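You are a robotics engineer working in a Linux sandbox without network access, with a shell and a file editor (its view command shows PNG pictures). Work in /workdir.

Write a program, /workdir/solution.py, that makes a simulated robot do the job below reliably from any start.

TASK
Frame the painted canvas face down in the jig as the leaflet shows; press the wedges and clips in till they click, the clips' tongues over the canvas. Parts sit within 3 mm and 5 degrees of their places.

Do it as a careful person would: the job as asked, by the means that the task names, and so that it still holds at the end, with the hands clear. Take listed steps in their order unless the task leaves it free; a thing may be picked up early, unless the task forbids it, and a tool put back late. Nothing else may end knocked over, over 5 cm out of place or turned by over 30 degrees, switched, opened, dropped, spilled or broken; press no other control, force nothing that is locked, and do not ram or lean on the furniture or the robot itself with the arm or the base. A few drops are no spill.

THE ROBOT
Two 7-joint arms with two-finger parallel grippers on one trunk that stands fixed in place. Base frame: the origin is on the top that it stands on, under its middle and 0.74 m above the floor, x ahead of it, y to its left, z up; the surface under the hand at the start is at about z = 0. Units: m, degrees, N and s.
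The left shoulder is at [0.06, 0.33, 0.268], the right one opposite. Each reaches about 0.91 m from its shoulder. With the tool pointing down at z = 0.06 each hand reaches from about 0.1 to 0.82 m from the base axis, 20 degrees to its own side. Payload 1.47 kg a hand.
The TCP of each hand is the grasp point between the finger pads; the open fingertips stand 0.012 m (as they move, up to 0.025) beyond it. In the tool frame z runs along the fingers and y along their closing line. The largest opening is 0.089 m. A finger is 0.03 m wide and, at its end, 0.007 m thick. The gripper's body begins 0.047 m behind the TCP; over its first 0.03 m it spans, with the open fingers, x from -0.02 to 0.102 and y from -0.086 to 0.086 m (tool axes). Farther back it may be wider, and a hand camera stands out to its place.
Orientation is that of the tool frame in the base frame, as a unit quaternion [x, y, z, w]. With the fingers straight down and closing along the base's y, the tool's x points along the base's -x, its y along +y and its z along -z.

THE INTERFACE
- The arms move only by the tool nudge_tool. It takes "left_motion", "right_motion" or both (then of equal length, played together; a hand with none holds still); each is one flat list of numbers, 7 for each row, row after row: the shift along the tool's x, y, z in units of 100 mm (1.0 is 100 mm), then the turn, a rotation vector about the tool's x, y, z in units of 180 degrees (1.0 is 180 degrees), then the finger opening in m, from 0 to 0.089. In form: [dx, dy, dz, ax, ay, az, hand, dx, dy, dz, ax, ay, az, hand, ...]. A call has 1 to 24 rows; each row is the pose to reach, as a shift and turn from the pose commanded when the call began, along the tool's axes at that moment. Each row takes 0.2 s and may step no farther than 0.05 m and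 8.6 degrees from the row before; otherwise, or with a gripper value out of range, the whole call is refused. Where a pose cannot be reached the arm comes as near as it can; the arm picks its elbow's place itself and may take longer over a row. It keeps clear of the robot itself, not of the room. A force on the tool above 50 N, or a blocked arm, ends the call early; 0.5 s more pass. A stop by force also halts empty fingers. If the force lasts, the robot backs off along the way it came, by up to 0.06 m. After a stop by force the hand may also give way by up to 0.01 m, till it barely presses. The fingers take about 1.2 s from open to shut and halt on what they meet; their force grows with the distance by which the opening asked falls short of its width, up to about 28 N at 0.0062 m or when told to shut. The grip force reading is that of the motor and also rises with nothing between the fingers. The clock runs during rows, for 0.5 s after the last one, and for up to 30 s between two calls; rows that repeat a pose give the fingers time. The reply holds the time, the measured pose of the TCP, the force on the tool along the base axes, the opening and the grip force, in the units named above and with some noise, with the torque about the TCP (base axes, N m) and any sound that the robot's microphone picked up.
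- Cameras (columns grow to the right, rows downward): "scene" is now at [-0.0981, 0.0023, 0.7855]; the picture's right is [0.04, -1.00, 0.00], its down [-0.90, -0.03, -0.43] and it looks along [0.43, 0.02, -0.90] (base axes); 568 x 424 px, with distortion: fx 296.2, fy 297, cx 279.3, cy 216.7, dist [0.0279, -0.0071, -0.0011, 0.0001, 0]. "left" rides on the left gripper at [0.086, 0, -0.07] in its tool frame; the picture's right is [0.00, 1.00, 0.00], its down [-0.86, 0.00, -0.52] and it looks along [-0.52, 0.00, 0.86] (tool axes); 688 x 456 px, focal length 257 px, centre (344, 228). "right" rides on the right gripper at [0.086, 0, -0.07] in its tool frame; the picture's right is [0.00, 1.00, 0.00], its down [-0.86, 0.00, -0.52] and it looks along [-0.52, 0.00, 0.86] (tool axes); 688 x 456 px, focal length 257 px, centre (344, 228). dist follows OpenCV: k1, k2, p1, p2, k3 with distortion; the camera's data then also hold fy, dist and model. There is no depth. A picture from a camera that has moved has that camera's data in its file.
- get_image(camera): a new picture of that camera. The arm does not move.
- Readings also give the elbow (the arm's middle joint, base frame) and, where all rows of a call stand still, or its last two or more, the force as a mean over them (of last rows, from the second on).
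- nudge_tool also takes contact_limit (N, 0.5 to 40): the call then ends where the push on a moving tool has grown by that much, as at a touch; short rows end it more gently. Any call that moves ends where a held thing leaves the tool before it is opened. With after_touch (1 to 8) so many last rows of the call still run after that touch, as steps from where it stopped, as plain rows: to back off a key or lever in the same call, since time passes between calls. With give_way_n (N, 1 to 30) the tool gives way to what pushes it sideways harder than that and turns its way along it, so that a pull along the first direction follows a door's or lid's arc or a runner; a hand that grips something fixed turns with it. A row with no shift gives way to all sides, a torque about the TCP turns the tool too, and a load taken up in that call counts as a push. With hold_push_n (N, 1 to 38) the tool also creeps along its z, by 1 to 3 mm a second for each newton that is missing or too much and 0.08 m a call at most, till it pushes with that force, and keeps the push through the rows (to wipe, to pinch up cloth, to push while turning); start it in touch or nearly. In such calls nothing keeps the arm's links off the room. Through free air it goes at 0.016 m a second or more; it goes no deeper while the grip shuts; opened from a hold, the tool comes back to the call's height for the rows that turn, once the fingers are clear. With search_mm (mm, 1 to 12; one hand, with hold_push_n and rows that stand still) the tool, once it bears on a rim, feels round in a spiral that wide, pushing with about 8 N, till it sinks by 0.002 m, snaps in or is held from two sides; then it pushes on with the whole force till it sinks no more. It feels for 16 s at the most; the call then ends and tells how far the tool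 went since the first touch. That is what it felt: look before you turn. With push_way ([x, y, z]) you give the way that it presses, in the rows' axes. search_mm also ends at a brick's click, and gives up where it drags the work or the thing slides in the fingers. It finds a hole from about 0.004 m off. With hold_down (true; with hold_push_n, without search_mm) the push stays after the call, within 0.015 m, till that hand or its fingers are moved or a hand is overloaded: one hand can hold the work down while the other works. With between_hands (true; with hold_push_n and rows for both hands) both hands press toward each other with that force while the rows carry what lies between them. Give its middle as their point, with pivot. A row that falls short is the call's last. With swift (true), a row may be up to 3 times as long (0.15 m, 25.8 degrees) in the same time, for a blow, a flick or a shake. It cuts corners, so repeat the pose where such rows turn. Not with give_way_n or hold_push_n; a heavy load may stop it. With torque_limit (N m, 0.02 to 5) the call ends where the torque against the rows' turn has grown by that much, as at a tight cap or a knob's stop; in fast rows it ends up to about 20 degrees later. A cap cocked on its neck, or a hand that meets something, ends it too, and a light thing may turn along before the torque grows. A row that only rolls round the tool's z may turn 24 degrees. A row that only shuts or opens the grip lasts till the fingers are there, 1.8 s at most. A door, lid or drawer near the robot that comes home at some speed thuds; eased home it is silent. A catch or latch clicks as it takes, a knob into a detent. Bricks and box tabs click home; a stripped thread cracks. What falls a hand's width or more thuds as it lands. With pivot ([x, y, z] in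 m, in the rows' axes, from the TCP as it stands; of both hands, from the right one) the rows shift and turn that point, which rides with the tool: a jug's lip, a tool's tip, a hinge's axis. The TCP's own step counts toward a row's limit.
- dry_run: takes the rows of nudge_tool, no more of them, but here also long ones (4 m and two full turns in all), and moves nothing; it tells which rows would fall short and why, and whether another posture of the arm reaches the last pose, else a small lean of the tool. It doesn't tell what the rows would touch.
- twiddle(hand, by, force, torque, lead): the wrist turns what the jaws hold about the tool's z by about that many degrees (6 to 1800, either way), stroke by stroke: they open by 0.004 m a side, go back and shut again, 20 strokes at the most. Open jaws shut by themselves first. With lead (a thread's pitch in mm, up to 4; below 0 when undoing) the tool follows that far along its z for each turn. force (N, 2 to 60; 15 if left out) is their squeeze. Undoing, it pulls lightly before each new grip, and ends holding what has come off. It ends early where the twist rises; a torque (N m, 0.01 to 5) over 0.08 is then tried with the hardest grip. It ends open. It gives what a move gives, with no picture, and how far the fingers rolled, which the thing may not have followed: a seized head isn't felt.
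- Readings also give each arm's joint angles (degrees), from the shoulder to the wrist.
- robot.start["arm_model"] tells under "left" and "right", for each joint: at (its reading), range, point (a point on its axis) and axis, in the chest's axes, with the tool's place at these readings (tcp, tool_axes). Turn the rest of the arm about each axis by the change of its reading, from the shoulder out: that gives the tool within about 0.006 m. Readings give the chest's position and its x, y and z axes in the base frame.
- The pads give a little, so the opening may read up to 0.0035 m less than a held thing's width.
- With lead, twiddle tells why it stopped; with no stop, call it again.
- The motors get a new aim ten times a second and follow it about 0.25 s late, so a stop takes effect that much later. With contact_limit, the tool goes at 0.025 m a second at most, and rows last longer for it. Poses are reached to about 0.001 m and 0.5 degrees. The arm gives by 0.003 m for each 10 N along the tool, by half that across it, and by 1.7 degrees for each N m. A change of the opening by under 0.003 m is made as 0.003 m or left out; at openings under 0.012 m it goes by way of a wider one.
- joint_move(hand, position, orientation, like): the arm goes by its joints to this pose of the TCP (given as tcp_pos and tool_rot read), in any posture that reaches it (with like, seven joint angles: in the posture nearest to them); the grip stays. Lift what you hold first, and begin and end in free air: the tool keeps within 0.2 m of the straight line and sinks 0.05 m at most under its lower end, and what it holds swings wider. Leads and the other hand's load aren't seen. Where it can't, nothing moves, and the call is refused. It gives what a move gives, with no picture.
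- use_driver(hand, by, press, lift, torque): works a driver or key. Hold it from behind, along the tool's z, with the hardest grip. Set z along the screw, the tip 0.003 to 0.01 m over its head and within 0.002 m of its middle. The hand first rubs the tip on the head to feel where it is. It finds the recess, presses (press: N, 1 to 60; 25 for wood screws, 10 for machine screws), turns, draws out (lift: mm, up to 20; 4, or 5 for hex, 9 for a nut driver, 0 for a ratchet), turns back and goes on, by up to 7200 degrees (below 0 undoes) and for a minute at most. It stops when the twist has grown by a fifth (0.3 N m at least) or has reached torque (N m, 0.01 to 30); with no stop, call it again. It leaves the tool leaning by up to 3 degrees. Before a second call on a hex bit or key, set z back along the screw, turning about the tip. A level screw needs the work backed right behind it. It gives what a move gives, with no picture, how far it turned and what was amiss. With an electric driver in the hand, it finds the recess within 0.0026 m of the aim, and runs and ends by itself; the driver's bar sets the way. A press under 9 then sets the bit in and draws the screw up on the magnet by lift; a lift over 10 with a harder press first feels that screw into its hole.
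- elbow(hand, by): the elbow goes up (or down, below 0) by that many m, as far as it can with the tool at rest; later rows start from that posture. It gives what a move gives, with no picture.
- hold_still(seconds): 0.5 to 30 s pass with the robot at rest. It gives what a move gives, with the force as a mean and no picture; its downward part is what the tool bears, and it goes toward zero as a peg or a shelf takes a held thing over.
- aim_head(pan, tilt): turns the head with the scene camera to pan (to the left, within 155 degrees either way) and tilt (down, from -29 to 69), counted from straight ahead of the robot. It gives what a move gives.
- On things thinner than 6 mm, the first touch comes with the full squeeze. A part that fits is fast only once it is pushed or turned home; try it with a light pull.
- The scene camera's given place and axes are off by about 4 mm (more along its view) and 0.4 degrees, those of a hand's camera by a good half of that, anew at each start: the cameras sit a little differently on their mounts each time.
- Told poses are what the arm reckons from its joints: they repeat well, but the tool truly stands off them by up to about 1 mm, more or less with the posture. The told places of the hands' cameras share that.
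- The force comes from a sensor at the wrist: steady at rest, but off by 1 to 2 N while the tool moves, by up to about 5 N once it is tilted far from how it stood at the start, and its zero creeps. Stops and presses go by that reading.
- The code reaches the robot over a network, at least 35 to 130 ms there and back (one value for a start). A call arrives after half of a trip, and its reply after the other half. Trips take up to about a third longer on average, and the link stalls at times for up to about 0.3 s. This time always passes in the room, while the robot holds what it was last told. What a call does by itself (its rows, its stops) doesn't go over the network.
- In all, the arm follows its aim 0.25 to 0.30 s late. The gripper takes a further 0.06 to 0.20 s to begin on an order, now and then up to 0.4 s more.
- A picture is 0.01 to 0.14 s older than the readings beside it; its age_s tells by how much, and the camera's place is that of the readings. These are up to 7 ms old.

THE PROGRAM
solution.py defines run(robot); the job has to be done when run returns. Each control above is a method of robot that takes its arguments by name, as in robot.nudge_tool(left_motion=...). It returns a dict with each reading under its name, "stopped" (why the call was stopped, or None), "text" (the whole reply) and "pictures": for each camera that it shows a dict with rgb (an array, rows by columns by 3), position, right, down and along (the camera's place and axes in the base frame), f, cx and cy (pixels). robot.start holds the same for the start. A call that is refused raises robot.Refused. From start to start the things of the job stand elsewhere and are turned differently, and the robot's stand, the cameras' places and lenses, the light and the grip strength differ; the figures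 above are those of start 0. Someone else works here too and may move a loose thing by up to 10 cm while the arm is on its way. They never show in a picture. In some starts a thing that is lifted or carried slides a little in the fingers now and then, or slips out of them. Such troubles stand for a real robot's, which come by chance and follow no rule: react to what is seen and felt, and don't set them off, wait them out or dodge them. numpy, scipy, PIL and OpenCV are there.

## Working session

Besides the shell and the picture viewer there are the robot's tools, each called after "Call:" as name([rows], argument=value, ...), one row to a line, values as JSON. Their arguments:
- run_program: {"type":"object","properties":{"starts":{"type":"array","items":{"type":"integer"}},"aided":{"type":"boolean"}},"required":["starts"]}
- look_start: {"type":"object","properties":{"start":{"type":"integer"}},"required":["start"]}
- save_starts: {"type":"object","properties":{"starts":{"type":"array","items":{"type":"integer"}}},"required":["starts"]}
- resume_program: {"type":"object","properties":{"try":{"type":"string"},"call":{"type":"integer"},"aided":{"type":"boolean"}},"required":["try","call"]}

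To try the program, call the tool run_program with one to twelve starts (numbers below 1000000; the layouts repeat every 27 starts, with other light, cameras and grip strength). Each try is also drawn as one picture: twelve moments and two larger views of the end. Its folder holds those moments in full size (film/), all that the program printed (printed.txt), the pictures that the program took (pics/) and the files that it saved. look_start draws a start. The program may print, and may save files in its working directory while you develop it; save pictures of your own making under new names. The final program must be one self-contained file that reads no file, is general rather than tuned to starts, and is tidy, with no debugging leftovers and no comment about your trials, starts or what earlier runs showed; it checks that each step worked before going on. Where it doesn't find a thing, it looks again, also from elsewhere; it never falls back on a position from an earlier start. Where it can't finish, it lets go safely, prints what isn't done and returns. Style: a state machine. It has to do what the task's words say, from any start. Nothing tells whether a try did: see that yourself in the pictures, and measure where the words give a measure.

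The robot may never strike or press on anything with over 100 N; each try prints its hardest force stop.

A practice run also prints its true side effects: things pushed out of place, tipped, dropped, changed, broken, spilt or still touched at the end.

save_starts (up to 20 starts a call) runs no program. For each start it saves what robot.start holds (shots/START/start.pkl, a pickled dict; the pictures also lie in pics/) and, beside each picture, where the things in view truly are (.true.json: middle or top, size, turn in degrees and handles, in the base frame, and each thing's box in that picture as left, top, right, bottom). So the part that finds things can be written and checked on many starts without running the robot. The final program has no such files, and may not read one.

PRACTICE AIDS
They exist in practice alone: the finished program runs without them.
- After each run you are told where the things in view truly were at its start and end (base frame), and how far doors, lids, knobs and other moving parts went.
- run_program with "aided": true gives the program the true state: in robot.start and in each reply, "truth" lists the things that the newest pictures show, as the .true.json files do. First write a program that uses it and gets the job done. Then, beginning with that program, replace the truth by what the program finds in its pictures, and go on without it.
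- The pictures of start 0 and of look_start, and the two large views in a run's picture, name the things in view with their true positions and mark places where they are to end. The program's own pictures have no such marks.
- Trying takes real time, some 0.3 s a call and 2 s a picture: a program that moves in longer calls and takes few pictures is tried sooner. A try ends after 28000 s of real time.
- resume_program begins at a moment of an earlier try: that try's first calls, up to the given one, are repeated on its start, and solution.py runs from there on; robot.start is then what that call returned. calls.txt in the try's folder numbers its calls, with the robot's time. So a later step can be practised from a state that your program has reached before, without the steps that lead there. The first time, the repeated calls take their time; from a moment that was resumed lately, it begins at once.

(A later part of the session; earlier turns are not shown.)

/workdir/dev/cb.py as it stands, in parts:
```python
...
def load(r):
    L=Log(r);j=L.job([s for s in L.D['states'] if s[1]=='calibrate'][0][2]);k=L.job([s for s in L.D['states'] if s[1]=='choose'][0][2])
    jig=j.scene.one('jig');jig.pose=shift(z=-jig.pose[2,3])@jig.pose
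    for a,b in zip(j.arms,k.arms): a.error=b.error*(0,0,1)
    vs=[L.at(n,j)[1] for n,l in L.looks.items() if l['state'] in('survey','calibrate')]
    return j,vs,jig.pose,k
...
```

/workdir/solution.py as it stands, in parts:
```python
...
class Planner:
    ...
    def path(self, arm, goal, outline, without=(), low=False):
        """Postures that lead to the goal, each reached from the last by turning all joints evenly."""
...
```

View /workdir/dev/ends.png

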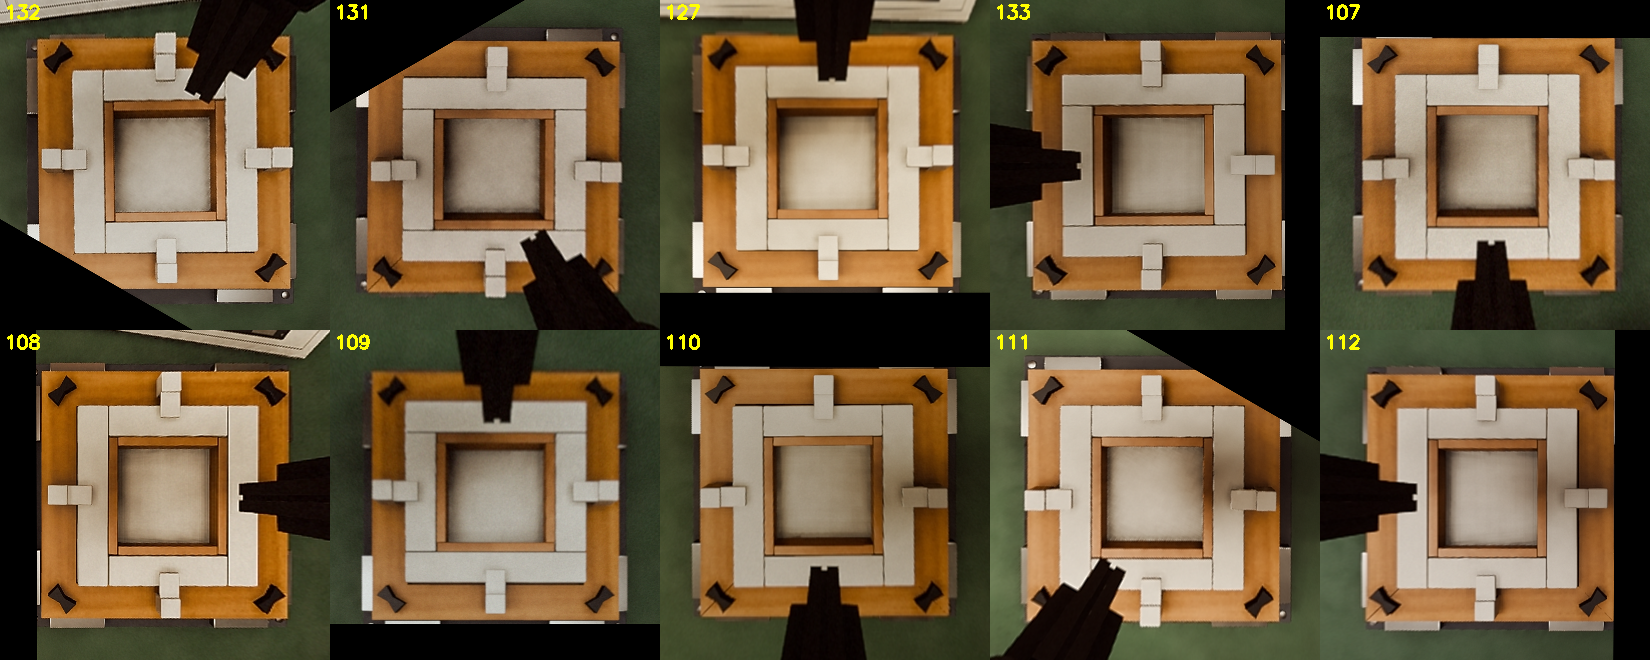

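Call:
run_program(starts=[113,114,115,116,117,118])

```text
start 113: the program ran to its end; ended at 874 s after 489 calls; force stops 0; side effects: none; picture: runs/060_start113/film.png
truly, at the start (base frame, m): frame molding middle [0.328, 0.068, 0.009], turned 167.0 degrees; frame molding middle [0.326, 0.146, 0.009], turned -179.0 degrees; frame molding middle [0.326, -0.285, 0.009], turned 4.0 degrees; frame molding middle [0.292, -0.351, 0.009], turned 3.0 degrees; painted canvas middle [0.232, -0.545, 0.013], turned -58.0 degrees; corner wedge middle [0.228, 0.2, 0.008], turned -21.0 degrees; canvas clip middle [0.468, 0.006, 0.008], turned -41.0 degrees; corner wedge middle [0.166, 0.184, 0.008], turned -26.0 degrees; canvas clip middle [0.207, 0.292, 0.008], turned -22.0 degrees; canvas clip middle [0.485, 0.364, 0.008], turned -3.0 degrees; corner wedge middle [0.207, 0.38, 0.008], turned 171.0 degrees; canvas clip middle [0.471, 0.187, 0.008], turned -109.0 degrees; framing leaflet middle [0.608, -0.119, 0.133], turned -92.0 degrees; clip block middle [0.35, 0.32, 0.007], turned -90.0 degrees; felt pad middle [0.232, -0.545, 0.002], turned -58.0 degrees
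truly, at the end (base frame, m): frame molding middle [0.306, -0.012, 0.021], turned 180.0 degrees; frame molding middle [0.394, -0.101, 0.021], turned 90.0 degrees; frame molding middle [0.305, -0.189, 0.021], turned 0.0 degrees; frame molding middle [0.217, -0.1, 0.021], turned -90.0 degrees; painted canvas middle [0.305, -0.1, 0.028], turned 0.0 degrees; corner wedge middle [0.394, -0.012, 0.027], turned -90.0 degrees; canvas clip middle [0.306, -0.018, 0.031], turned 180.0 degrees; corner wedge middle [0.217, -0.011, 0.027], turned -1.0 degrees; canvas clip middle [0.387, -0.101, 0.031], turned 90.0 degrees; corner wedge middle [0.216, -0.189, 0.027], turned 90.0 degrees; canvas clip middle [0.305, -0.182, 0.031], turned 0.0 degrees; corner wedge middle [0.394, -0.189, 0.027], turned 0.0 degrees; canvas clip middle [0.223, -0.1, 0.031], turned -90.0 degrees; felt pad middle [0.233, -0.546, 0.002], turned -58.0 degrees; clip block middle [0.35, 0.32, 0.007], turned -90.0 degrees

start 114: the program ran to its end; ended at 827 s after 444 calls; force stops 0; side effects: none; picture: runs/060_start114/film.png
truly, at the start (base frame, m): 
truly, at the end (base frame, m): frame molding middle [0.306, -0.011, 0.021], turned 180.0 degrees; frame molding middle [0.217, -0.1, 0.021], turned -90.0 degrees; frame molding middle [0.306, -0.189, 0.021], turned 0.0 degrees; frame molding middle [0.394, -0.1, 0.021], turned 90.0 degrees; painted canvas middle [0.305, -0.1, 0.028], turned -90.0 degrees; corner wedge middle [0.217, -0.189, 0.027], turned 90.0 degrees; canvas clip middle [0.387, -0.1, 0.031], turned 90.0 degrees; corner wedge middle [0.217, -0.011, 0.027], turned 1.0 degrees; canvas clip middle [0.224, -0.1, 0.031], turned -90.0 degrees; corner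 wedge middle [0.395, -0.189, 0.027], turned 0.0 degrees; canvas clip middle [0.306, -0.018, 0.031], turned -180.0 degrees; corner wedge middle [0.394, -0.011, 0.027], turned 90.0 degrees; canvas clip middle [0.306, -0.182, 0.031], turned 0.0 degrees; felt pad middle [0.225, -0.548, 0.002], turned -86.0 degrees; blue watercolor pan middle [0.335, 0.908, 0.008], turned -84.0 degrees; clip block middle [0.35, 0.32, 0.007], turned -90.0 degrees

start 115: the program ran to its end; ended at 855 s after 477 calls; force stops 0; side effects: none; picture: runs/060_start115/film.png
truly, at the start (base frame, m): 
truly, at the end (base frame, m): frame molding middle [0.394, -0.101, 0.021], turned 90.0 degrees; frame molding middle [0.217, -0.1, 0.021], turned -90.0 degrees; frame molding middle [0.305, -0.189, 0.021], turned 0.0 degrees; frame molding middle [0.306, -0.012, 0.021], turned 180.0 degrees; painted canvas middle [0.305, -0.1, 0.028], turned 0.0 degrees; corner wedge middle [0.217, -0.011, 0.027], turned -180.0 degrees; canvas clip middle [0.305, -0.182, 0.031], turned 0.0 degrees; corner wedge middle [0.394, -0.189, 0.027], turned 0.0 degrees; canvas clip middle [0.306, -0.018, 0.031], turned -180.0 degrees; corner wedge middle [0.394, -0.012, 0.027], turned 90.0 degrees; canvas clip middle [0.224, -0.1, 0.031], turned -90.0 degrees; corner wedge middle [0.216, -0.189, 0.027], turned 90.0 degrees; canvas clip middle [0.387, -0.101, 0.031], turned 91.0 degrees; felt pad middle [0.211, -0.526, 0.002], turned -59.0 degrees; clip block middle [0.347, 0.318, 0.007], turned -90.0 degrees

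start 116: the program ran to its end; ended at 941 s after 518 calls; force stops 0; side effects: none; picture: runs/060_start116/film.png
truly, at the start (base frame, m): 
truly, at the end (base frame, m): frame molding middle [0.306, -0.112, 0.021], turned -180.0 degrees; frame molding middle [0.306, -0.289, 0.021], turned 0.0 degrees; frame molding middle [0.217, -0.201, 0.021], turned -90.0 degrees; frame molding middle [0.394, -0.2, 0.021], turned 90.0 degrees; painted canvas middle [0.306, -0.2, 0.028], turned -90.0 degrees; corner wedge middle [0.217, -0.112, 0.027], turned 1.0 degrees; canvas clip middle [0.387, -0.2, 0.031], turned 90.0 degrees; corner wedge middle [0.217, -0.29, 0.027], turned 90.0 degrees; canvas clip middle [0.306, -0.118, 0.031], turned -179.0 degrees; corner wedge middle [0.394, -0.111, 0.027], turned -90.0 degrees; canvas clip middle [0.224, -0.201, 0.031], turned -89.0 degrees; corner wedge middle [0.395, -0.289, 0.027], turned -180.0 degrees; canvas clip middle [0.306, -0.282, 0.031], turned 0.0 degrees; felt pad middle [0.346, -0.639, 0.002], turned -105.0 degrees; brush rest middle [0.415, 0.85, 0.007], turned -90.0 degrees
Trouble: the moulding is not in the fingers
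Trouble: the clip is not in the fingers

start 117: the program ran to its end; ended at 890 s after 473 calls; force stops 0; side effects: none; picture: runs/060_start117/film.png
truly, at the start (base frame, m): frame molding middle [0.315, 0.085, 0.009], turned 180.0 degrees; frame molding middle [0.297, 0.191, 0.009], turned -172.0 degrees; frame molding middle [0.333, -0.278, 0.009], turned -8.0 degrees; frame molding middle [0.476, -0.371, 0.009], turned -173.0 degrees; painted canvas middle [0.302, -0.531, 0.013], turned -102.0 degrees; corner wedge middle [0.217, 0.273, 0.008], turned -59.0 degrees; canvas clip middle [0.09, 0.067, 0.008], turned 15.0 degrees; corner wedge middle [0.065, -0.063, 0.008], turned -34.0 degrees; canvas clip middle [0.289, 0.403, 0.008], turned -166.0 degrees; corner wedge middle [0.284, 0.259, 0.008], turned 106.0 degrees; canvas clip middle [0.082, 0.182, 0.008], turned -142.0 degrees; corner wedge middle [0.437, 0.03, 0.008], turned -52.0 degrees; canvas clip middle [0.462, 0.231, 0.008], turned -20.0 degrees; framing leaflet middle [0.59, -0.043, 0.133], turned -97.0 degrees; clip block middle [0.35, 0.32, 0.007], turned -90.0 degrees
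truly, at the end (base frame, m): frame molding middle [0.306, -0.013, 0.021], turned -180.0 degrees; frame molding middle [0.394, -0.101, 0.021], turned 90.0 degrees; frame molding middle [0.305, -0.189, 0.021], turned 0.0 degrees; frame molding middle [0.217, -0.101, 0.021], turned -90.0 degrees; painted canvas middle [0.306, -0.1, 0.028], turned -90.0 degrees; corner wedge middle [0.217, -0.012, 0.027], turned -179.0 degrees; canvas clip middle [0.306, -0.019, 0.031], turned -180.0 degrees; corner wedge middle [0.217, -0.19, 0.027], turned -90.0 degrees; canvas clip middle [0.224, -0.101, 0.031], turned -90.0 degrees; corner wedge middle [0.394, -0.012, 0.027], turned 90.0 degrees; canvas clip middle [0.306, -0.182, 0.031], turned 0.0 degrees; corner wedge middle [0.394, -0.189, 0.027], turned -180.0 degrees; canvas clip middle [0.387, -0.101, 0.031], turned 90.0 degrees; felt pad middle [0.303, -0.531, 0.002], turned -102.0 degrees; clip block middle [0.35, 0.32, 0.007], turned -90.0 degrees

start 118: the program ran to its end; ended at 926 s after 485 calls; force stops 0; side effects: none; picture: runs/060_start118/film.png
truly, at the start (base frame, m): 
truly, at the end (base frame, m): frame molding middle [0.306, 0.087, 0.021], turned -180.0 degrees; frame molding middle [0.217, -0.001, 0.021], turned -90.0 degrees; frame molding middle [0.305, -0.089, 0.021], turned 0.0 degrees; frame molding middle [0.394, -0.001, 0.021], turned 90.0 degrees; painted canvas middle [0.306, 0.0, 0.028], turned 0.0 degrees; corner wedge middle [0.217, 0.088, 0.027], turned 0.0 degrees; canvas clip middle [0.305, -0.082, 0.031], turned 0.0 degrees; corner wedge middle [0.394, -0.089, 0.027], turned 180.0 degrees; canvas clip middle [0.306, 0.081, 0.031], turned -180.0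 degrees; corner wedge middle [0.394, 0.088, 0.027], turned -90.0 degrees; canvas clip middle [0.223, -0.001, 0.031], turned -90.0 degrees; corner wedge middle [0.216, -0.09, 0.027], turned 90.0 degrees; canvas clip middle [0.387, -0.001, 0.031], turned 90.0 degrees; clip block middle [0.35, 0.42, 0.007], turned -90.0 degrees; felt pad middle [0.447, -0.423, 0.002], turned -99.0 degrees
```

Call:
run_program(starts=[119,120,121,122,123,124])

```text
start 119: the program ran to its end; ended at 909 s after 487 calls; force stops 0; side effects: none; picture: runs/061_start119/film.png
truly, at the start (base frame, m): frame molding middle [0.29, 0.06, 0.009], turned -180.0 degrees; frame molding middle [0.408, 0.135, 0.009], turned -1.0 degrees; frame molding middle [0.302, -0.289, 0.009], turned 177.0 degrees; frame molding middle [0.331, -0.37, 0.009], turned 5.0 degrees; painted canvas middle [0.358, -0.524, 0.013], turned -81.0 degrees; corner wedge middle [0.363, 0.2, 0.008], turned 74.0 degrees; canvas clip middle [0.459, 0.039, 0.008], turned 117.0 degrees; corner wedge middle [0.373, 0.253, 0.008], turned 16.0 degrees; canvas clip middle [0.107, 0.199, 0.008], turned -42.0 degrees; corner wedge middle [0.105, 0.043, 0.008], turned 179.0 degrees; canvas clip middle [0.581, 0.148, 0.008], turned -79.0 degrees; corner wedge middle [0.594, 0.219, 0.008], turned -103.0 degrees; canvas clip middle [0.268, 0.231, 0.008], turned 31.0 degrees; framing leaflet middle [0.602, -0.132, 0.133], turned -94.0 degrees; clip block middle [0.35, 0.32, 0.007], turned -90.0 degrees
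truly, at the end (base frame, m): frame molding middle [0.306, -0.012, 0.021], turned 180.0 degrees; frame molding middle [0.305, -0.189, 0.021], turned 0.0 degrees; frame molding middle [0.394, -0.101, 0.021], turned 90.0 degrees; frame molding middle [0.217, -0.101, 0.021], turned -90.0 degrees; painted canvas middle [0.305, -0.1, 0.028], turned -90.0 degrees; corner wedge middle [0.394, -0.012, 0.027], turned 89.0 degrees; canvas clip middle [0.223, -0.101, 0.031], turned -90.0 degrees; corner wedge middle [0.217, -0.012, 0.027], turned 0.0 degrees; canvas clip middle [0.305, -0.182, 0.031], turned 0.0 degrees; corner wedge middle [0.216, -0.19, 0.027], turned -89.0 degrees; canvas clip middle [0.306, -0.019, 0.031], turned -180.0 degrees; corner wedge middle [0.394, -0.189, 0.027], turned 180.0 degrees; canvas clip middle [0.387, -0.101, 0.031], turned 90.0 degrees; felt pad middle [0.358, -0.524, 0.002], turned -81.0 degrees; clip block middle [0.35, 0.32, 0.007], turned -90.0 degrees
Trouble: the moulding is not in the fingers
Trouble: the clip is not in the fingers

start 120: the program ran to its end; ended at 779 s after 436 calls; force stops 0; side effects: none; picture: runs/061_start120/film.png
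truly, at the start (base frame, m): 
truly, at the end (base frame, m): frame molding middle [0.217, -0.001, 0.021], turned -90.0 degrees; frame molding middle [0.306, 0.088, 0.021], turned 180.0 degrees; frame molding middle [0.305, -0.089, 0.021], turned 0.0 degrees; frame molding middle [0.394, -0.001, 0.021], turned 90.0 degrees; painted canvas middle [0.306, 0.0, 0.028], turned 0.0 degrees; corner wedge middle [0.394, 0.088, 0.027], turned 90.0 degrees; canvas clip middle [0.306, 0.081, 0.031], turned -180.0 degrees; corner wedge middle [0.217, 0.088, 0.027], turned -180.0 degrees; canvas clip middle [0.387, -0.001, 0.031], turned 90.0 degrees; corner wedge middle [0.394, -0.089, 0.027], turned 0.0 degrees; canvas clip middle [0.224, -0.001, 0.031], turned -90.0 degrees; corner wedge middle [0.216, -0.09, 0.027], turned -90.0 degrees; canvas clip middle [0.305, -0.082, 0.031], turned 0.0 degrees; clip block middle [0.349, 0.42, 0.007], turned -90.0 degrees; felt pad middle [0.341, -0.415, 0.002], turned -69.0 degrees

start 121: the program ran to its end; ended at 858 s after 464 calls; force stops 0; side effects: none; picture: runs/061_start121/film.png
truly, at the start (base frame, m): frame molding middle [0.312, 0.277, 0.009], turned 173.0 degrees; frame molding middle [0.289, 0.367, 0.009], turned 178.0 degrees; frame molding middle [0.305, -0.097, 0.009], turned 12.0 degrees; frame molding middle [0.449, -0.177, 0.009], turned 179.0 degrees; painted canvas middle [0.28, -0.344, 0.013], turned -101.0 degrees; canvas clip middle [0.261, 0.429, 0.008], turned 167.0 degrees; corner wedge middle [0.311, 0.572, 0.008], turned -113.0 degrees; canvas clip middle [0.328, 0.456, 0.008], turned 100.0 degrees; corner wedge middle [0.487, 0.406, 0.008], turned 64.0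 degrees; corner wedge middle [0.448, 0.594, 0.008], turned 13.0 degrees; canvas clip middle [0.403, 0.453, 0.008], turned 90.0 degrees; framing leaflet middle [0.571, 0.135, 0.133], turned -92.0 degrees; clip block middle [0.35, 0.52, 0.007], turned -90.0 degrees
truly, at the end (base frame, m): frame molding middle [0.306, 0.188, 0.021], turned -180.0 degrees; frame molding middle [0.394, 0.099, 0.021], turned 90.0 degrees; frame molding middle [0.305, 0.011, 0.021], turned 0.0 degrees; frame molding middle [0.217, 0.099, 0.021], turned -90.0 degrees; painted canvas middle [0.305, 0.099, 0.028], turned -90.0 degrees; corner wedge middle [0.217, 0.188, 0.027], turned -180.0 degrees; canvas clip middle [0.305, 0.018, 0.031], turned 0.0 degrees; corner wedge middle [0.217, 0.01, 0.027], turned 90.0 degrees; canvas clip middle [0.387, 0.099, 0.031], turned 90.0 degrees; corner wedge middle [0.394, 0.011, 0.027], turned -1.0 degrees; canvas clip middle [0.306, 0.181, 0.031], turned 180.0 degrees; corner wedge middle [0.394, 0.188, 0.027], turned -89.0 degrees; canvas clip middle [0.224, 0.099, 0.031], turned -91.0 degrees; clip block middle [0.351, 0.519, 0.007], turned -90.0 degrees; felt pad middle [0.28, -0.344, 0.002], turned -101.0 degrees

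start 122: the program ran to its end; ended at 1099 s after 564 calls; force stops 0; side effects: none; picture: runs/061_start122/film.png
truly, at the start (base frame, m): 
truly, at the end (base frame, m): frame molding middle [0.217, 0.201, 0.021], turned -90.0 degrees; frame molding middle [0.394, 0.2, 0.021], turned 90.0 degrees; frame molding middle [0.306, 0.112, 0.021], turned 0.0 degrees; frame molding middle [0.306, 0.289, 0.021], turned 180.0 degrees; painted canvas middle [0.305, 0.201, 0.028], turned -90.0 degrees; corner wedge middle [0.217, 0.289, 0.027], turned 0.0 degrees; canvas clip middle [0.306, 0.118, 0.031], turned 0.0 degrees; corner wedge middle [0.216, 0.112, 0.027], turned -90.0 degrees; canvas clip middle [0.306, 0.282, 0.031], turned 180.0 degrees; corner wedge middle [0.395, 0.111, 0.027], turned -1.0 degrees; canvas clip middle [0.387, 0.2, 0.031], turned 90.0 degrees; corner wedge middle [0.394, 0.289, 0.027], turned 90.0 degrees; canvas clip middle [0.224, 0.201, 0.031], turned -90.0 degrees; clip block middle [0.35, 0.62, 0.007], turned -90.0 degrees
Trouble: the clip is not in the fingers
Trouble: the clip is not in the fingers
Trouble: the clip is not in the fingers
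Trouble: the clip is not in the fingers

start 123: the program ran to its end; ended at 1005 s after 554 calls; force stops 0; side effects: none; picture: runs/061_start123/film.png
truly, at the start (base frame, m): frame molding middle [0.268, -0.01, 0.009], turned 178.0 degrees; frame molding middle [0.322, 0.074, 0.009], turned -175.0 degrees; frame molding middle [0.357, -0.371, 0.009], turned 7.0 degrees; frame molding middle [0.273, -0.473, 0.009], turned -16.0 degrees; painted canvas middle [0.289, -0.653, 0.013], turned -82.0 degrees; corner wedge middle [0.081, 0.101, 0.008], turned 107.0 degrees; corner wedge middle [0.4, 0.314, 0.008], turned -156.0 degrees; canvas clip middle [0.284, -0.049, 0.008], turned 7.0 degrees; corner wedge middle [0.204, 0.191, 0.008], turned -7.0 degrees; canvas clip middle [0.09, 0.163, 0.008], turned -97.0 degrees; corner wedge middle [0.444, -0.005, 0.008], turned 76.0 degrees; canvas clip middle [0.162, 0.059, 0.008], turned 53.0 degrees; clip block middle [0.35, 0.22, 0.007], turned -90.0 degrees; framing leaflet middle [0.6, -0.195, 0.133], turned -93.0 degrees
truly, at the end (base frame, m): frame molding middle [0.306, -0.112, 0.021], turned -180.0 degrees; frame molding middle [0.305, -0.289, 0.021], turned 0.0 degrees; frame molding middle [0.394, -0.2, 0.021], turned 90.0 degrees; frame molding middle [0.217, -0.2, 0.021], turned -90.0 degrees; painted canvas middle [0.306, -0.2, 0.028], turned 0.0 degrees; corner wedge middle [0.216, -0.289, 0.027], turned -90.0 degrees; canvas clip middle [0.224, -0.2, 0.031], turned -90.0 degrees; corner wedge middle [0.217, -0.112, 0.027], turned 179.0 degrees; canvas clip middle [0.387, -0.2, 0.031], turned 90.0 degrees; corner wedge middle [0.394, -0.289, 0.027], turned 0.0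 degrees; canvas clip middle [0.305, -0.282, 0.031], turned 0.0 degrees; corner wedge middle [0.394, -0.111, 0.027], turned 90.0 degrees; canvas clip middle [0.306, -0.118, 0.031], turned -179.0 degrees; felt pad middle [0.289, -0.653, 0.002], turned -82.0 degrees; blue watercolor pan middle [0.335, 0.808, 0.008], turned -84.0 degrees; brush rest middle [0.415, 0.85, 0.007], turned -90.0 degrees
Trouble: the clip is not in the fingers

start 124: the program ran to its end; ended at 758 s after 411 calls; force stops 0; side effects: none; picture: runs/061_start124/film.png
truly, at the start (base frame, m): frame molding middle [0.311, 0.369, 0.009], turned 176.0 degrees; frame molding middle [0.254, 0.44, 0.009], turned -1.0 degrees; frame molding middle [0.206, 0.041, 0.009], turned -9.0 degrees; frame molding middle [0.307, -0.056, 0.009], turned -2.0 degrees; painted canvas middle [0.338, -0.202, 0.013], turned -107.0 degrees; corner wedge middle [0.452, 0.729, 0.008], turned -129.0 degrees; canvas clip middle [0.374, 0.695, 0.008], turned -83.0 degrees; corner wedge middle [0.589, 0.642, 0.008], turned -124.0 degrees; corner wedge middle [0.313, 0.5, 0.008], turned 79.0 degrees; canvas clip middle [0.419, 0.438, 0.008], turned 13.0 degrees; canvas clip middle [0.405, 0.497, 0.008], turned 98.0 degrees; framing leaflet middle [0.609, 0.195, 0.133], turned -89.0 degrees; clip block middle [0.35, 0.62, 0.007], turned -90.0 degrees; felt pad middle [0.338, -0.202, 0.002], turned -107.0 degrees
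truly, at the end (base frame, m): frame molding middle [0.306, 0.289, 0.021], turned 180.0 degrees; frame molding middle [0.217, 0.201, 0.021], turned -90.0 degrees; frame molding middle [0.306, 0.112, 0.021], turned 0.0 degrees; frame molding middle [0.394, 0.2, 0.021], turned 90.0 degrees; painted canvas middle [0.306, 0.199, 0.028], turned -90.0 degrees; corner wedge middle [0.217, 0.112, 0.027], turned 90.0 degrees; canvas clip middle [0.306, 0.282, 0.031], turned 180.0 degrees; corner wedge middle [0.395, 0.111, 0.027], turned 179.0 degrees; canvas clip middle [0.306, 0.118, 0.031], turned 0.0 degrees; corner wedge middle [0.394, 0.289, 0.027], turned 90.0 degrees; canvas clip middle [0.224, 0.201, 0.031], turned -90.0 degrees; corner wedge middle [0.217, 0.289, 0.027], turned 180.0 degrees; canvas clip middle [0.387, 0.2, 0.031], turned 90.0 degrees; clip block middle [0.35, 0.62, 0.007], turned -90.0 degrees
```

Call:
run_program(starts=[125,126,128,129,130])

```text
start 125: the program ran to its end; ended at 945 s after 520 calls; force stops 0; side effects: none; picture: runs/062_start125/film.png
truly, at the start (base frame, m): frame molding middle [0.373, 0.107, 0.009], turned -163.0 degrees; frame molding middle [0.369, 0.431, 0.009], turned 17.0 degrees; frame molding middle [0.241, -0.263, 0.009], turned 171.0 degrees; frame molding middle [0.249, -0.362, 0.009], turned 12.0 degrees; painted canvas middle [0.341, -0.552, 0.013], turned -103.0 degrees; corner wedge middle [0.116, 0.092, 0.008], turned -83.0 degrees; canvas clip middle [0.259, 0.259, 0.008], turned 162.0 degrees; corner wedge middle [0.068, 0.128, 0.008], turned 20.0 degrees; canvas clip middle [0.091, 0.225, 0.008], turned -176.0 degrees; corner wedge middle [0.518, 0.285, 0.008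], turned 56.0 degrees; canvas clip middle [0.437, 0.191, 0.008], turned 132.0 degrees; corner wedge middle [0.135, 0.035, 0.008], turned 67.0 degrees; canvas clip middle [0.465, 0.024, 0.008], turned 27.0 degrees; framing leaflet middle [0.613, -0.203, 0.133], turned -89.0 degrees; clip block middle [0.35, 0.32, 0.007], turned -90.0 degrees
truly, at the end (base frame, m): frame molding middle [0.306, -0.012, 0.021], turned -180.0 degrees; frame molding middle [0.305, -0.189, 0.021], turned 0.0 degrees; frame molding middle [0.394, -0.101, 0.021], turned 90.0 degrees; frame molding middle [0.217, -0.101, 0.021], turned -90.0 degrees; painted canvas middle [0.305, -0.101, 0.028], turned -90.0 degrees; corner wedge middle [0.217, -0.011, 0.027], turned 0.0 degrees; canvas clip middle [0.306, -0.182, 0.031], turned 0.0 degrees; corner wedge middle [0.217, -0.19, 0.027], turned 90.0 degrees; canvas clip middle [0.387, -0.101, 0.031], turned 90.0 degrees; corner wedge middle [0.394, -0.189, 0.027], turned 0.0 degrees; canvas clip middle [0.306, -0.018, 0.031], turned -180.0 degrees; corner wedge middle [0.394, -0.012, 0.027], turned 90.0 degrees; canvas clip middle [0.224, -0.101, 0.031], turned -90.0 degrees; felt pad middle [0.342, -0.552, 0.002], turned -103.0 degrees; clip block middle [0.351, 0.318, 0.007], turned -90.0 degrees
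Trouble: the fingers met something above the moulding
Trouble: the fingers met something above the clip
Trouble: the fingers met something above the clip

start 126: the program ran to its end; ended at 890 s after 487 calls; force stops 0; side effects: none; picture: runs/062_start126/film.png
truly, at the start (base frame, m): frame molding middle [0.274, 0.095, 0.009], turned -176.0 degrees; frame molding middle [0.315, 0.158, 0.009], turned 180.0 degrees; frame molding middle [0.357, -0.289, 0.009], turned 1.0 degrees; frame molding middle [0.278, -0.383, 0.009], turned -2.0 degrees; painted canvas middle [0.374, -0.545, 0.013], turned -81.0 degrees; corner wedge middle [0.177, 0.151, 0.008], turned 78.0 degrees; canvas clip middle [0.133, 0.232, 0.008], turned -104.0 degrees; corner wedge middle [0.304, 0.257, 0.008], turned 43.0 degrees; canvas clip middle [0.094, 0.155, 0.008], turned 168.0 degrees; corner wedge middle [0.549, 0.122, 0.008], turned -62.0 degrees; canvas clip middle [0.301, 0.381, 0.008], turned -38.0 degrees; corner wedge middle [0.331, 0.21, 0.008], turned -83.0 degrees; canvas clip middle [0.576, 0.214, 0.008], turned 64.0 degrees; framing leaflet middle [0.606, -0.165, 0.133], turned -91.0 degrees; clip block middle [0.35, 0.32, 0.007], turned -90.0 degrees
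truly, at the end (base frame, m): frame molding middle [0.305, -0.011, 0.021], turned 180.0 degrees; frame molding middle [0.394, -0.1, 0.021], turned 90.0 degrees; frame molding middle [0.306, -0.189, 0.021], turned 0.0 degrees; frame molding middle [0.217, -0.1, 0.021], turned -90.0 degrees; painted canvas middle [0.306, -0.099, 0.028], turned 0.0 degrees; corner wedge middle [0.216, -0.011, 0.027], turned -179.0 degrees; canvas clip middle [0.387, -0.1, 0.031], turned 90.0 degrees; corner wedge middle [0.395, -0.189, 0.027], turned 1.0 degrees; canvas clip middle [0.306, -0.182, 0.031], turned 0.0 degrees; corner wedge middle [0.216, -0.189, 0.027], turned -90.0 degrees; canvas clip middle [0.306, -0.018, 0.031], turned -179.0 degrees; corner wedge middle [0.394, -0.011, 0.027], turned -90.0 degrees; canvas clip middle [0.223, -0.1, 0.031], turned -90.0 degrees; felt pad middle [0.374, -0.545, 0.002], turned -81.0 degrees; clip block middle [0.349, 0.32, 0.007], turned -90.0 degrees
Trouble: the moulding is not in the fingers

start 128: the program ran to its end; ended at 957 s after 537 calls; force stops 0; side effects: none; picture: runs/062_start128/film.png
truly, at the start (base frame, m): frame molding middle [0.299, -0.008, 0.009], turned -179.0 degrees; frame molding middle [0.315, 0.058, 0.009], turned 180.0 degrees; frame molding middle [0.366, -0.389, 0.009], turned -158.0 degrees; frame molding middle [0.113, -0.5, 0.009], turned 63.0 degrees; painted canvas middle [0.39, -0.639, 0.013], turned -88.0 degrees; corner wedge middle [0.502, 0.22, 0.008], turned -44.0 degrees; canvas clip middle [0.107, 0.041, 0.008], turned -93.0 degrees; canvas clip middle [0.45, -0.036, 0.008], turned 86.0 degrees; corner wedge middle [0.246, 0.31, 0.008], turned -138.0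 degrees; canvas clip middle [0.519, 0.062, 0.008], turned -167.0 degrees; corner wedge middle [0.183, 0.152, 0.008], turned -31.0 degrees; canvas clip middle [0.245, 0.151, 0.008], turned 27.0 degrees; framing leaflet middle [0.602, -0.204, 0.133], turned -89.0 degrees; clip block middle [0.35, 0.22, 0.007], turned -90.0 degrees; felt pad middle [0.39, -0.639, 0.002], turned -88.0 degrees
truly, at the end (base frame, m): frame molding middle [0.306, -0.112, 0.021], turned -180.0 degrees; frame molding middle [0.394, -0.2, 0.021], turned 90.0 degrees; frame molding middle [0.305, -0.289, 0.021], turned 0.0 degrees; frame molding middle [0.217, -0.2, 0.021], turned -90.0 degrees; painted canvas middle [0.305, -0.2, 0.028], turned -90.0 degrees; corner wedge middle [0.216, -0.289, 0.027], turned -90.0 degrees; canvas clip middle [0.223, -0.201, 0.031], turned -90.0 degrees; corner wedge middle [0.394, -0.289, 0.027], turned -180.0 degrees; canvas clip middle [0.305, -0.282, 0.031], turned 0.0 degrees; corner wedge middle [0.217, -0.112, 0.027], turned -1.0 degrees; canvas clip middle [0.306, -0.118, 0.031], turned -180.0 degrees; corner wedge middle [0.394, -0.111, 0.027], turned -90.0 degrees; canvas clip middle [0.387, -0.2, 0.031], turned 90.0 degrees; felt pad middle [0.391, -0.639, 0.002], turned -88.0 degrees; blue watercolor pan middle [0.335, 0.808, 0.008], turned -84.0 degrees; brush rest middle [0.415, 0.85, 0.007], turned -90.0 degrees
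Trouble: the wedge is not in the fingers
Trouble: the left arm fell short

start 129: the program ran to its end; ended at 1046 s after 562 calls; force stops 0; side effects: none; picture: runs/062_start129/film.png
truly, at the start (base frame, m): frame molding middle [0.252, 0.063, 0.009], turned 1.0 degrees; frame molding middle [0.323, 0.172, 0.009], turned 176.0 degrees; frame molding middle [0.346, -0.254, 0.009], turned -3.0 degrees; frame molding middle [0.321, -0.345, 0.009], turned 6.0 degrees; painted canvas middle [0.292, -0.511, 0.013], turned -86.0 degrees; corner wedge middle [0.117, 0.23, 0.008], turned 42.0 degrees; canvas clip middle [0.447, 0.416, 0.008], turned -179.0 degrees; corner wedge middle [0.467, 0.14, 0.008], turned -156.0 degrees; canvas clip middle [0.252, 0.412, 0.008], turned -61.0 degrees; corner wedge middle [0.279, 0.241, 0.008], turned 44.0 degrees; canvas clip middle [0.125, 0.145, 0.008], turned 170.0 degrees; corner wedge middle [0.37, 0.117, 0.008], turned 171.0 degrees; canvas clip middle [0.551, 0.19, 0.008], turned -158.0 degrees; framing leaflet middle [0.591, -0.124, 0.133], turned -96.0 degrees; clip block middle [0.35, 0.32, 0.007], turned -90.0 degrees
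truly, at the end (base frame, m): frame molding middle [0.217, -0.101, 0.021], turned -90.0 degrees; frame molding middle [0.305, -0.012, 0.021], turned -180.0 degrees; frame molding middle [0.305, -0.189, 0.021], turned 0.0 degrees; frame molding middle [0.394, -0.1, 0.021], turned 90.0 degrees; painted canvas middle [0.305, -0.1, 0.028], turned -90.0 degrees; corner wedge middle [0.216, -0.19, 0.027], turned 90.0 degrees; canvas clip middle [0.223, -0.101, 0.031], turned -90.0 degrees; corner wedge middle [0.394, -0.189, 0.027], turned -180.0 degrees; canvas clip middle [0.387, -0.1, 0.031], turned 90.0 degrees; corner wedge middle [0.394, -0.011, 0.027], turned 90.0 degrees; canvas clip middle [0.305, -0.182, 0.031], turned 0.0 degrees; corner wedge middle [0.216, -0.012, 0.027], turned -180.0 degrees; canvas clip middle [0.306, -0.018, 0.031], turned -179.0 degrees; felt pad middle [0.292, -0.511, 0.002], turned -86.0 degrees; blue watercolor pan middle [0.335, 0.908, 0.008], turned -84.0 degrees; clip block middle [0.349, 0.32, 0.007], turned -90.0 degrees
Trouble: the clip is not in the fingers
Trouble: the clip is not in the fingers

start 130: the program ran to its end; ended at 1013 s after 535 calls; force stops 0; side effects: none; picture: runs/062_start130/film.png
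truly, at the start (base frame, m): frame molding middle [0.28, 0.391, 0.009], turned -175.0 degrees; frame molding middle [0.292, 0.459, 0.009], turned 179.0 degrees; frame molding middle [0.238, -0.013, 0.009], turned -11.0 degrees; frame molding middle [0.468, -0.01, 0.009], turned 87.0 degrees; painted canvas middle [0.317, -0.24, 0.013], turned -102.0 degrees; corner wedge middle [0.481, 0.334, 0.008], turned -5.0 degrees; canvas clip middle [0.25, 0.73, 0.008], turned 99.0 degrees; corner wedge middle [0.145, 0.503, 0.008], turned -98.0 degrees; canvas clip middle [0.25, 0.522, 0.008], turned 166.0 degrees; corner wedge middle [0.066, 0.618, 0.008], turned 63.0 degrees; canvas clip middle [0.484, 0.454, 0.008], turned 133.0 degrees; corner wedge middle [0.146, 0.449, 0.008], turned 97.0 degrees; canvas clip middle [0.502, 0.641, 0.008], turned 149.0 degrees; felt pad middle [0.317, -0.24, 0.002], turned -102.0 degrees; framing leaflet middle [0.611, 0.313, 0.133], turned -91.0 degrees; clip block middle [0.35, 0.62, 0.007], turned -90.0 degrees
truly, at the end (base frame, m): frame molding middle [0.306, 0.289, 0.021], turned 180.0 degrees; frame molding middle [0.217, 0.201, 0.021], turned -90.0 degrees; frame molding middle [0.306, 0.112, 0.021], turned 0.0 degrees; frame molding middle [0.394, 0.2, 0.021], turned 90.0 degrees; painted canvas middle [0.305, 0.201, 0.028], turned -90.0 degrees; corner wedge middle [0.395, 0.111, 0.027], turned -1.0 degrees; canvas clip middle [0.306, 0.282, 0.031], turned -180.0 degrees; corner wedge middle [0.216, 0.112, 0.027], turned 91.0 degrees; canvas clip middle [0.306, 0.118, 0.031], turned 0.0 degrees; corner wedge middle [0.394, 0.289, 0.027], turned -90.0 degrees; canvas clip middle [0.224, 0.201, 0.031], turned -91.0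 degrees; corner wedge middle [0.217, 0.289, 0.027], turned -1.0 degrees; canvas clip middle [0.387, 0.2, 0.031], turned 90.0 degrees; clip block middle [0.35, 0.62, 0.007], turned -90.0 degrees
Trouble: the moulding is not in the fingers
```

```bash
cd /workdir; for d in runs/057_* runs/059_* runs/06[012]_*; do cmp -s $d/solution.py solution.py && echo -n "same " || echo -n "DIFF:$d "; done; echo
echo "prints:"; grep -n "print(" solution.py; echo "suspicious:"; grep -nE "open\(|pickle|truth|imwrite|import os|TODO|\bstart [0-9]|debug|trial run" solution.py
cat runs/057_*/printed.txt runs/059_*/printed.txt runs/06[012]_*/printed.txt | grep -v '^$' | sort | uniq -c
for k in "not in the fingers" "met something" "fell short" "Not "; do echo "$k: $(grep -l "$k" runs/057_*/printed.txt runs/059_*/printed.txt runs/06[012]_*/printed.txt | wc -l) tries"; done
python3 - <<'P'
import glob,os,json,numpy as np,cv2
ys={113:-.1,114:-.1,115:-.1,116:-.2,117:-.1,118:0,119:-.1,120:0,121:.1,122:.2,123:-.2,124:.2,125:-.1,126:-.1,128:-.2,129:-.1,130:.2}
tiles=[];N=270
for s,y in ys.items():
    d=glob.glob('runs/06[012]_start%d'%s)[0]
    f=sorted([p for p in glob.glob(d+'/pics/*.png') if 'scene' not in p],key=lambda p:int(os.path.basename(p).split('_')[0]))[-1]
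    j=json.load(open(f[:-4]+'.json')); im=cv2.imread(f)
    g=np.linspace(.135,-.135,N); P=np.stack([.306+g[:,None]+0*g[None],y+g[None]+0*g[:,None],np.full((N,N),.032)],-1)-j['position']
    z=P@j['along']; u=j['f']*(P@j['right'])/z+j['cx']-.5; v=j['f']*(P@j['down'])/z+j['cy']-.5
    t=cv2.remap(im,u.astype('f4'),v.astype('f4'),cv2.INTER_CUBIC); cv2.putText(t,str(s),(4,18),0,.6,(0,255,255),2); tiles.append(t)
tiles.append(0*tiles[0])
cv2.imwrite('dev/ends2.png',np.vstack([np.hstack(tiles[k:k+6]) for k in (0,6,12)]))
P
```

```text
same same same same same same same same same same same same same same same same same same same same same same same same same same same 
prints:
1842:                print('Trouble:', trouble)
2259:                print(f'Not sure that {thing.kind} {thing.seat[1] + 1} sits as it should.')
2296:            print(f'Not done: {kind}, {self.undone(kind)} of {COUNTS[kind]} not in place.')
suspicious:
      1 Trouble: no clear path for the left arm
     16 Trouble: the clip is not in the fingers
      5 Trouble: the fingers met something above the clip
      1 Trouble: the fingers met something above the moulding
      2 Trouble: the left arm fell short
      2 Trouble: the moulding has been moved
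      6 Trouble: the moulding is not in the fingers
      2 Trouble: the wedge is not in the fingers
not in the fingers: 13 tries
met something: 3 tries
fell short: 2 tries
Not : 0 tries
```

View /workdir/dev/ends2.png

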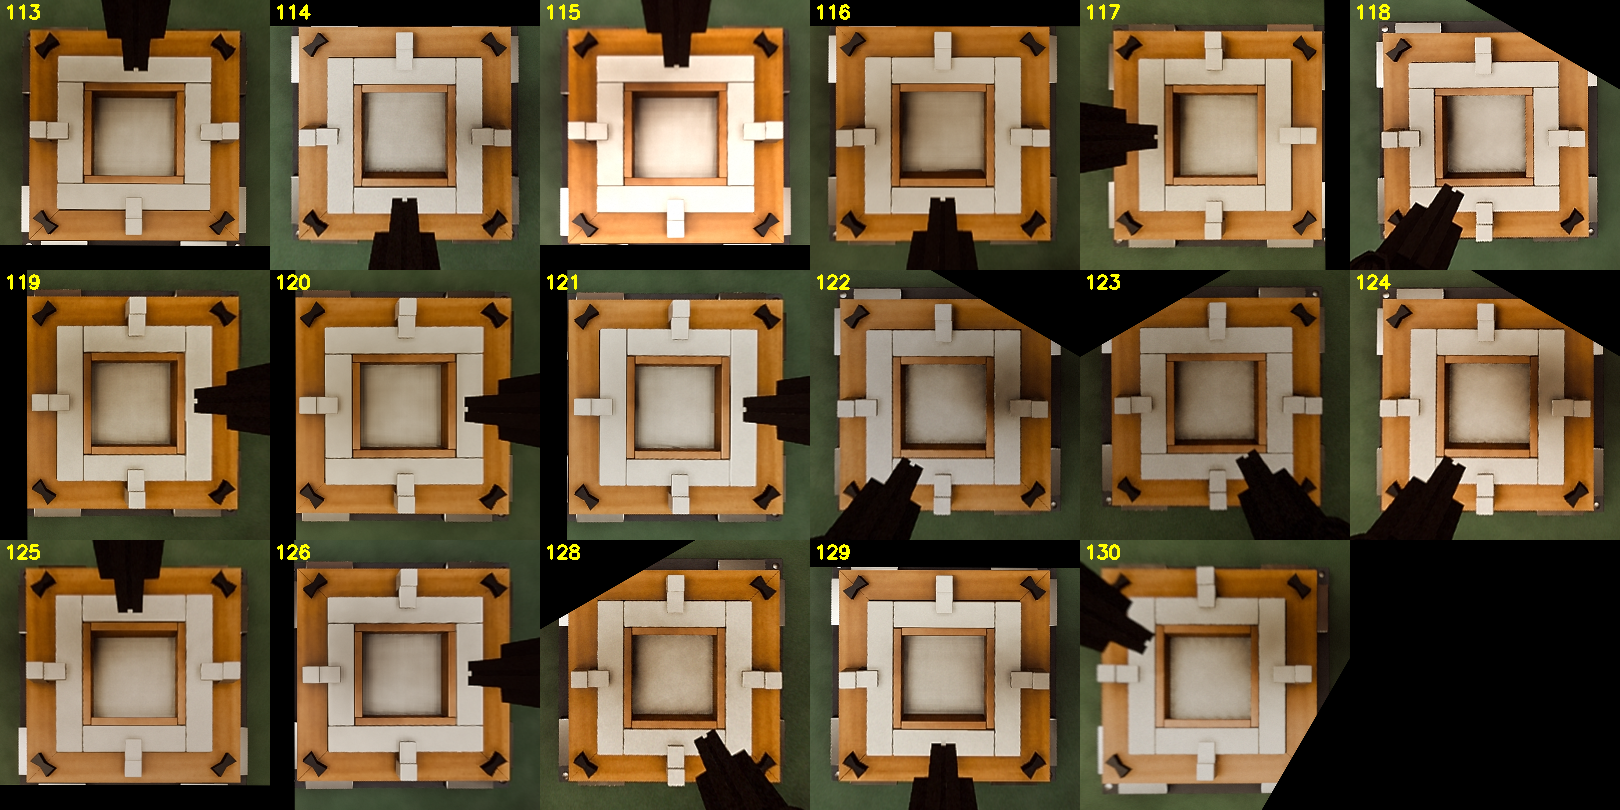

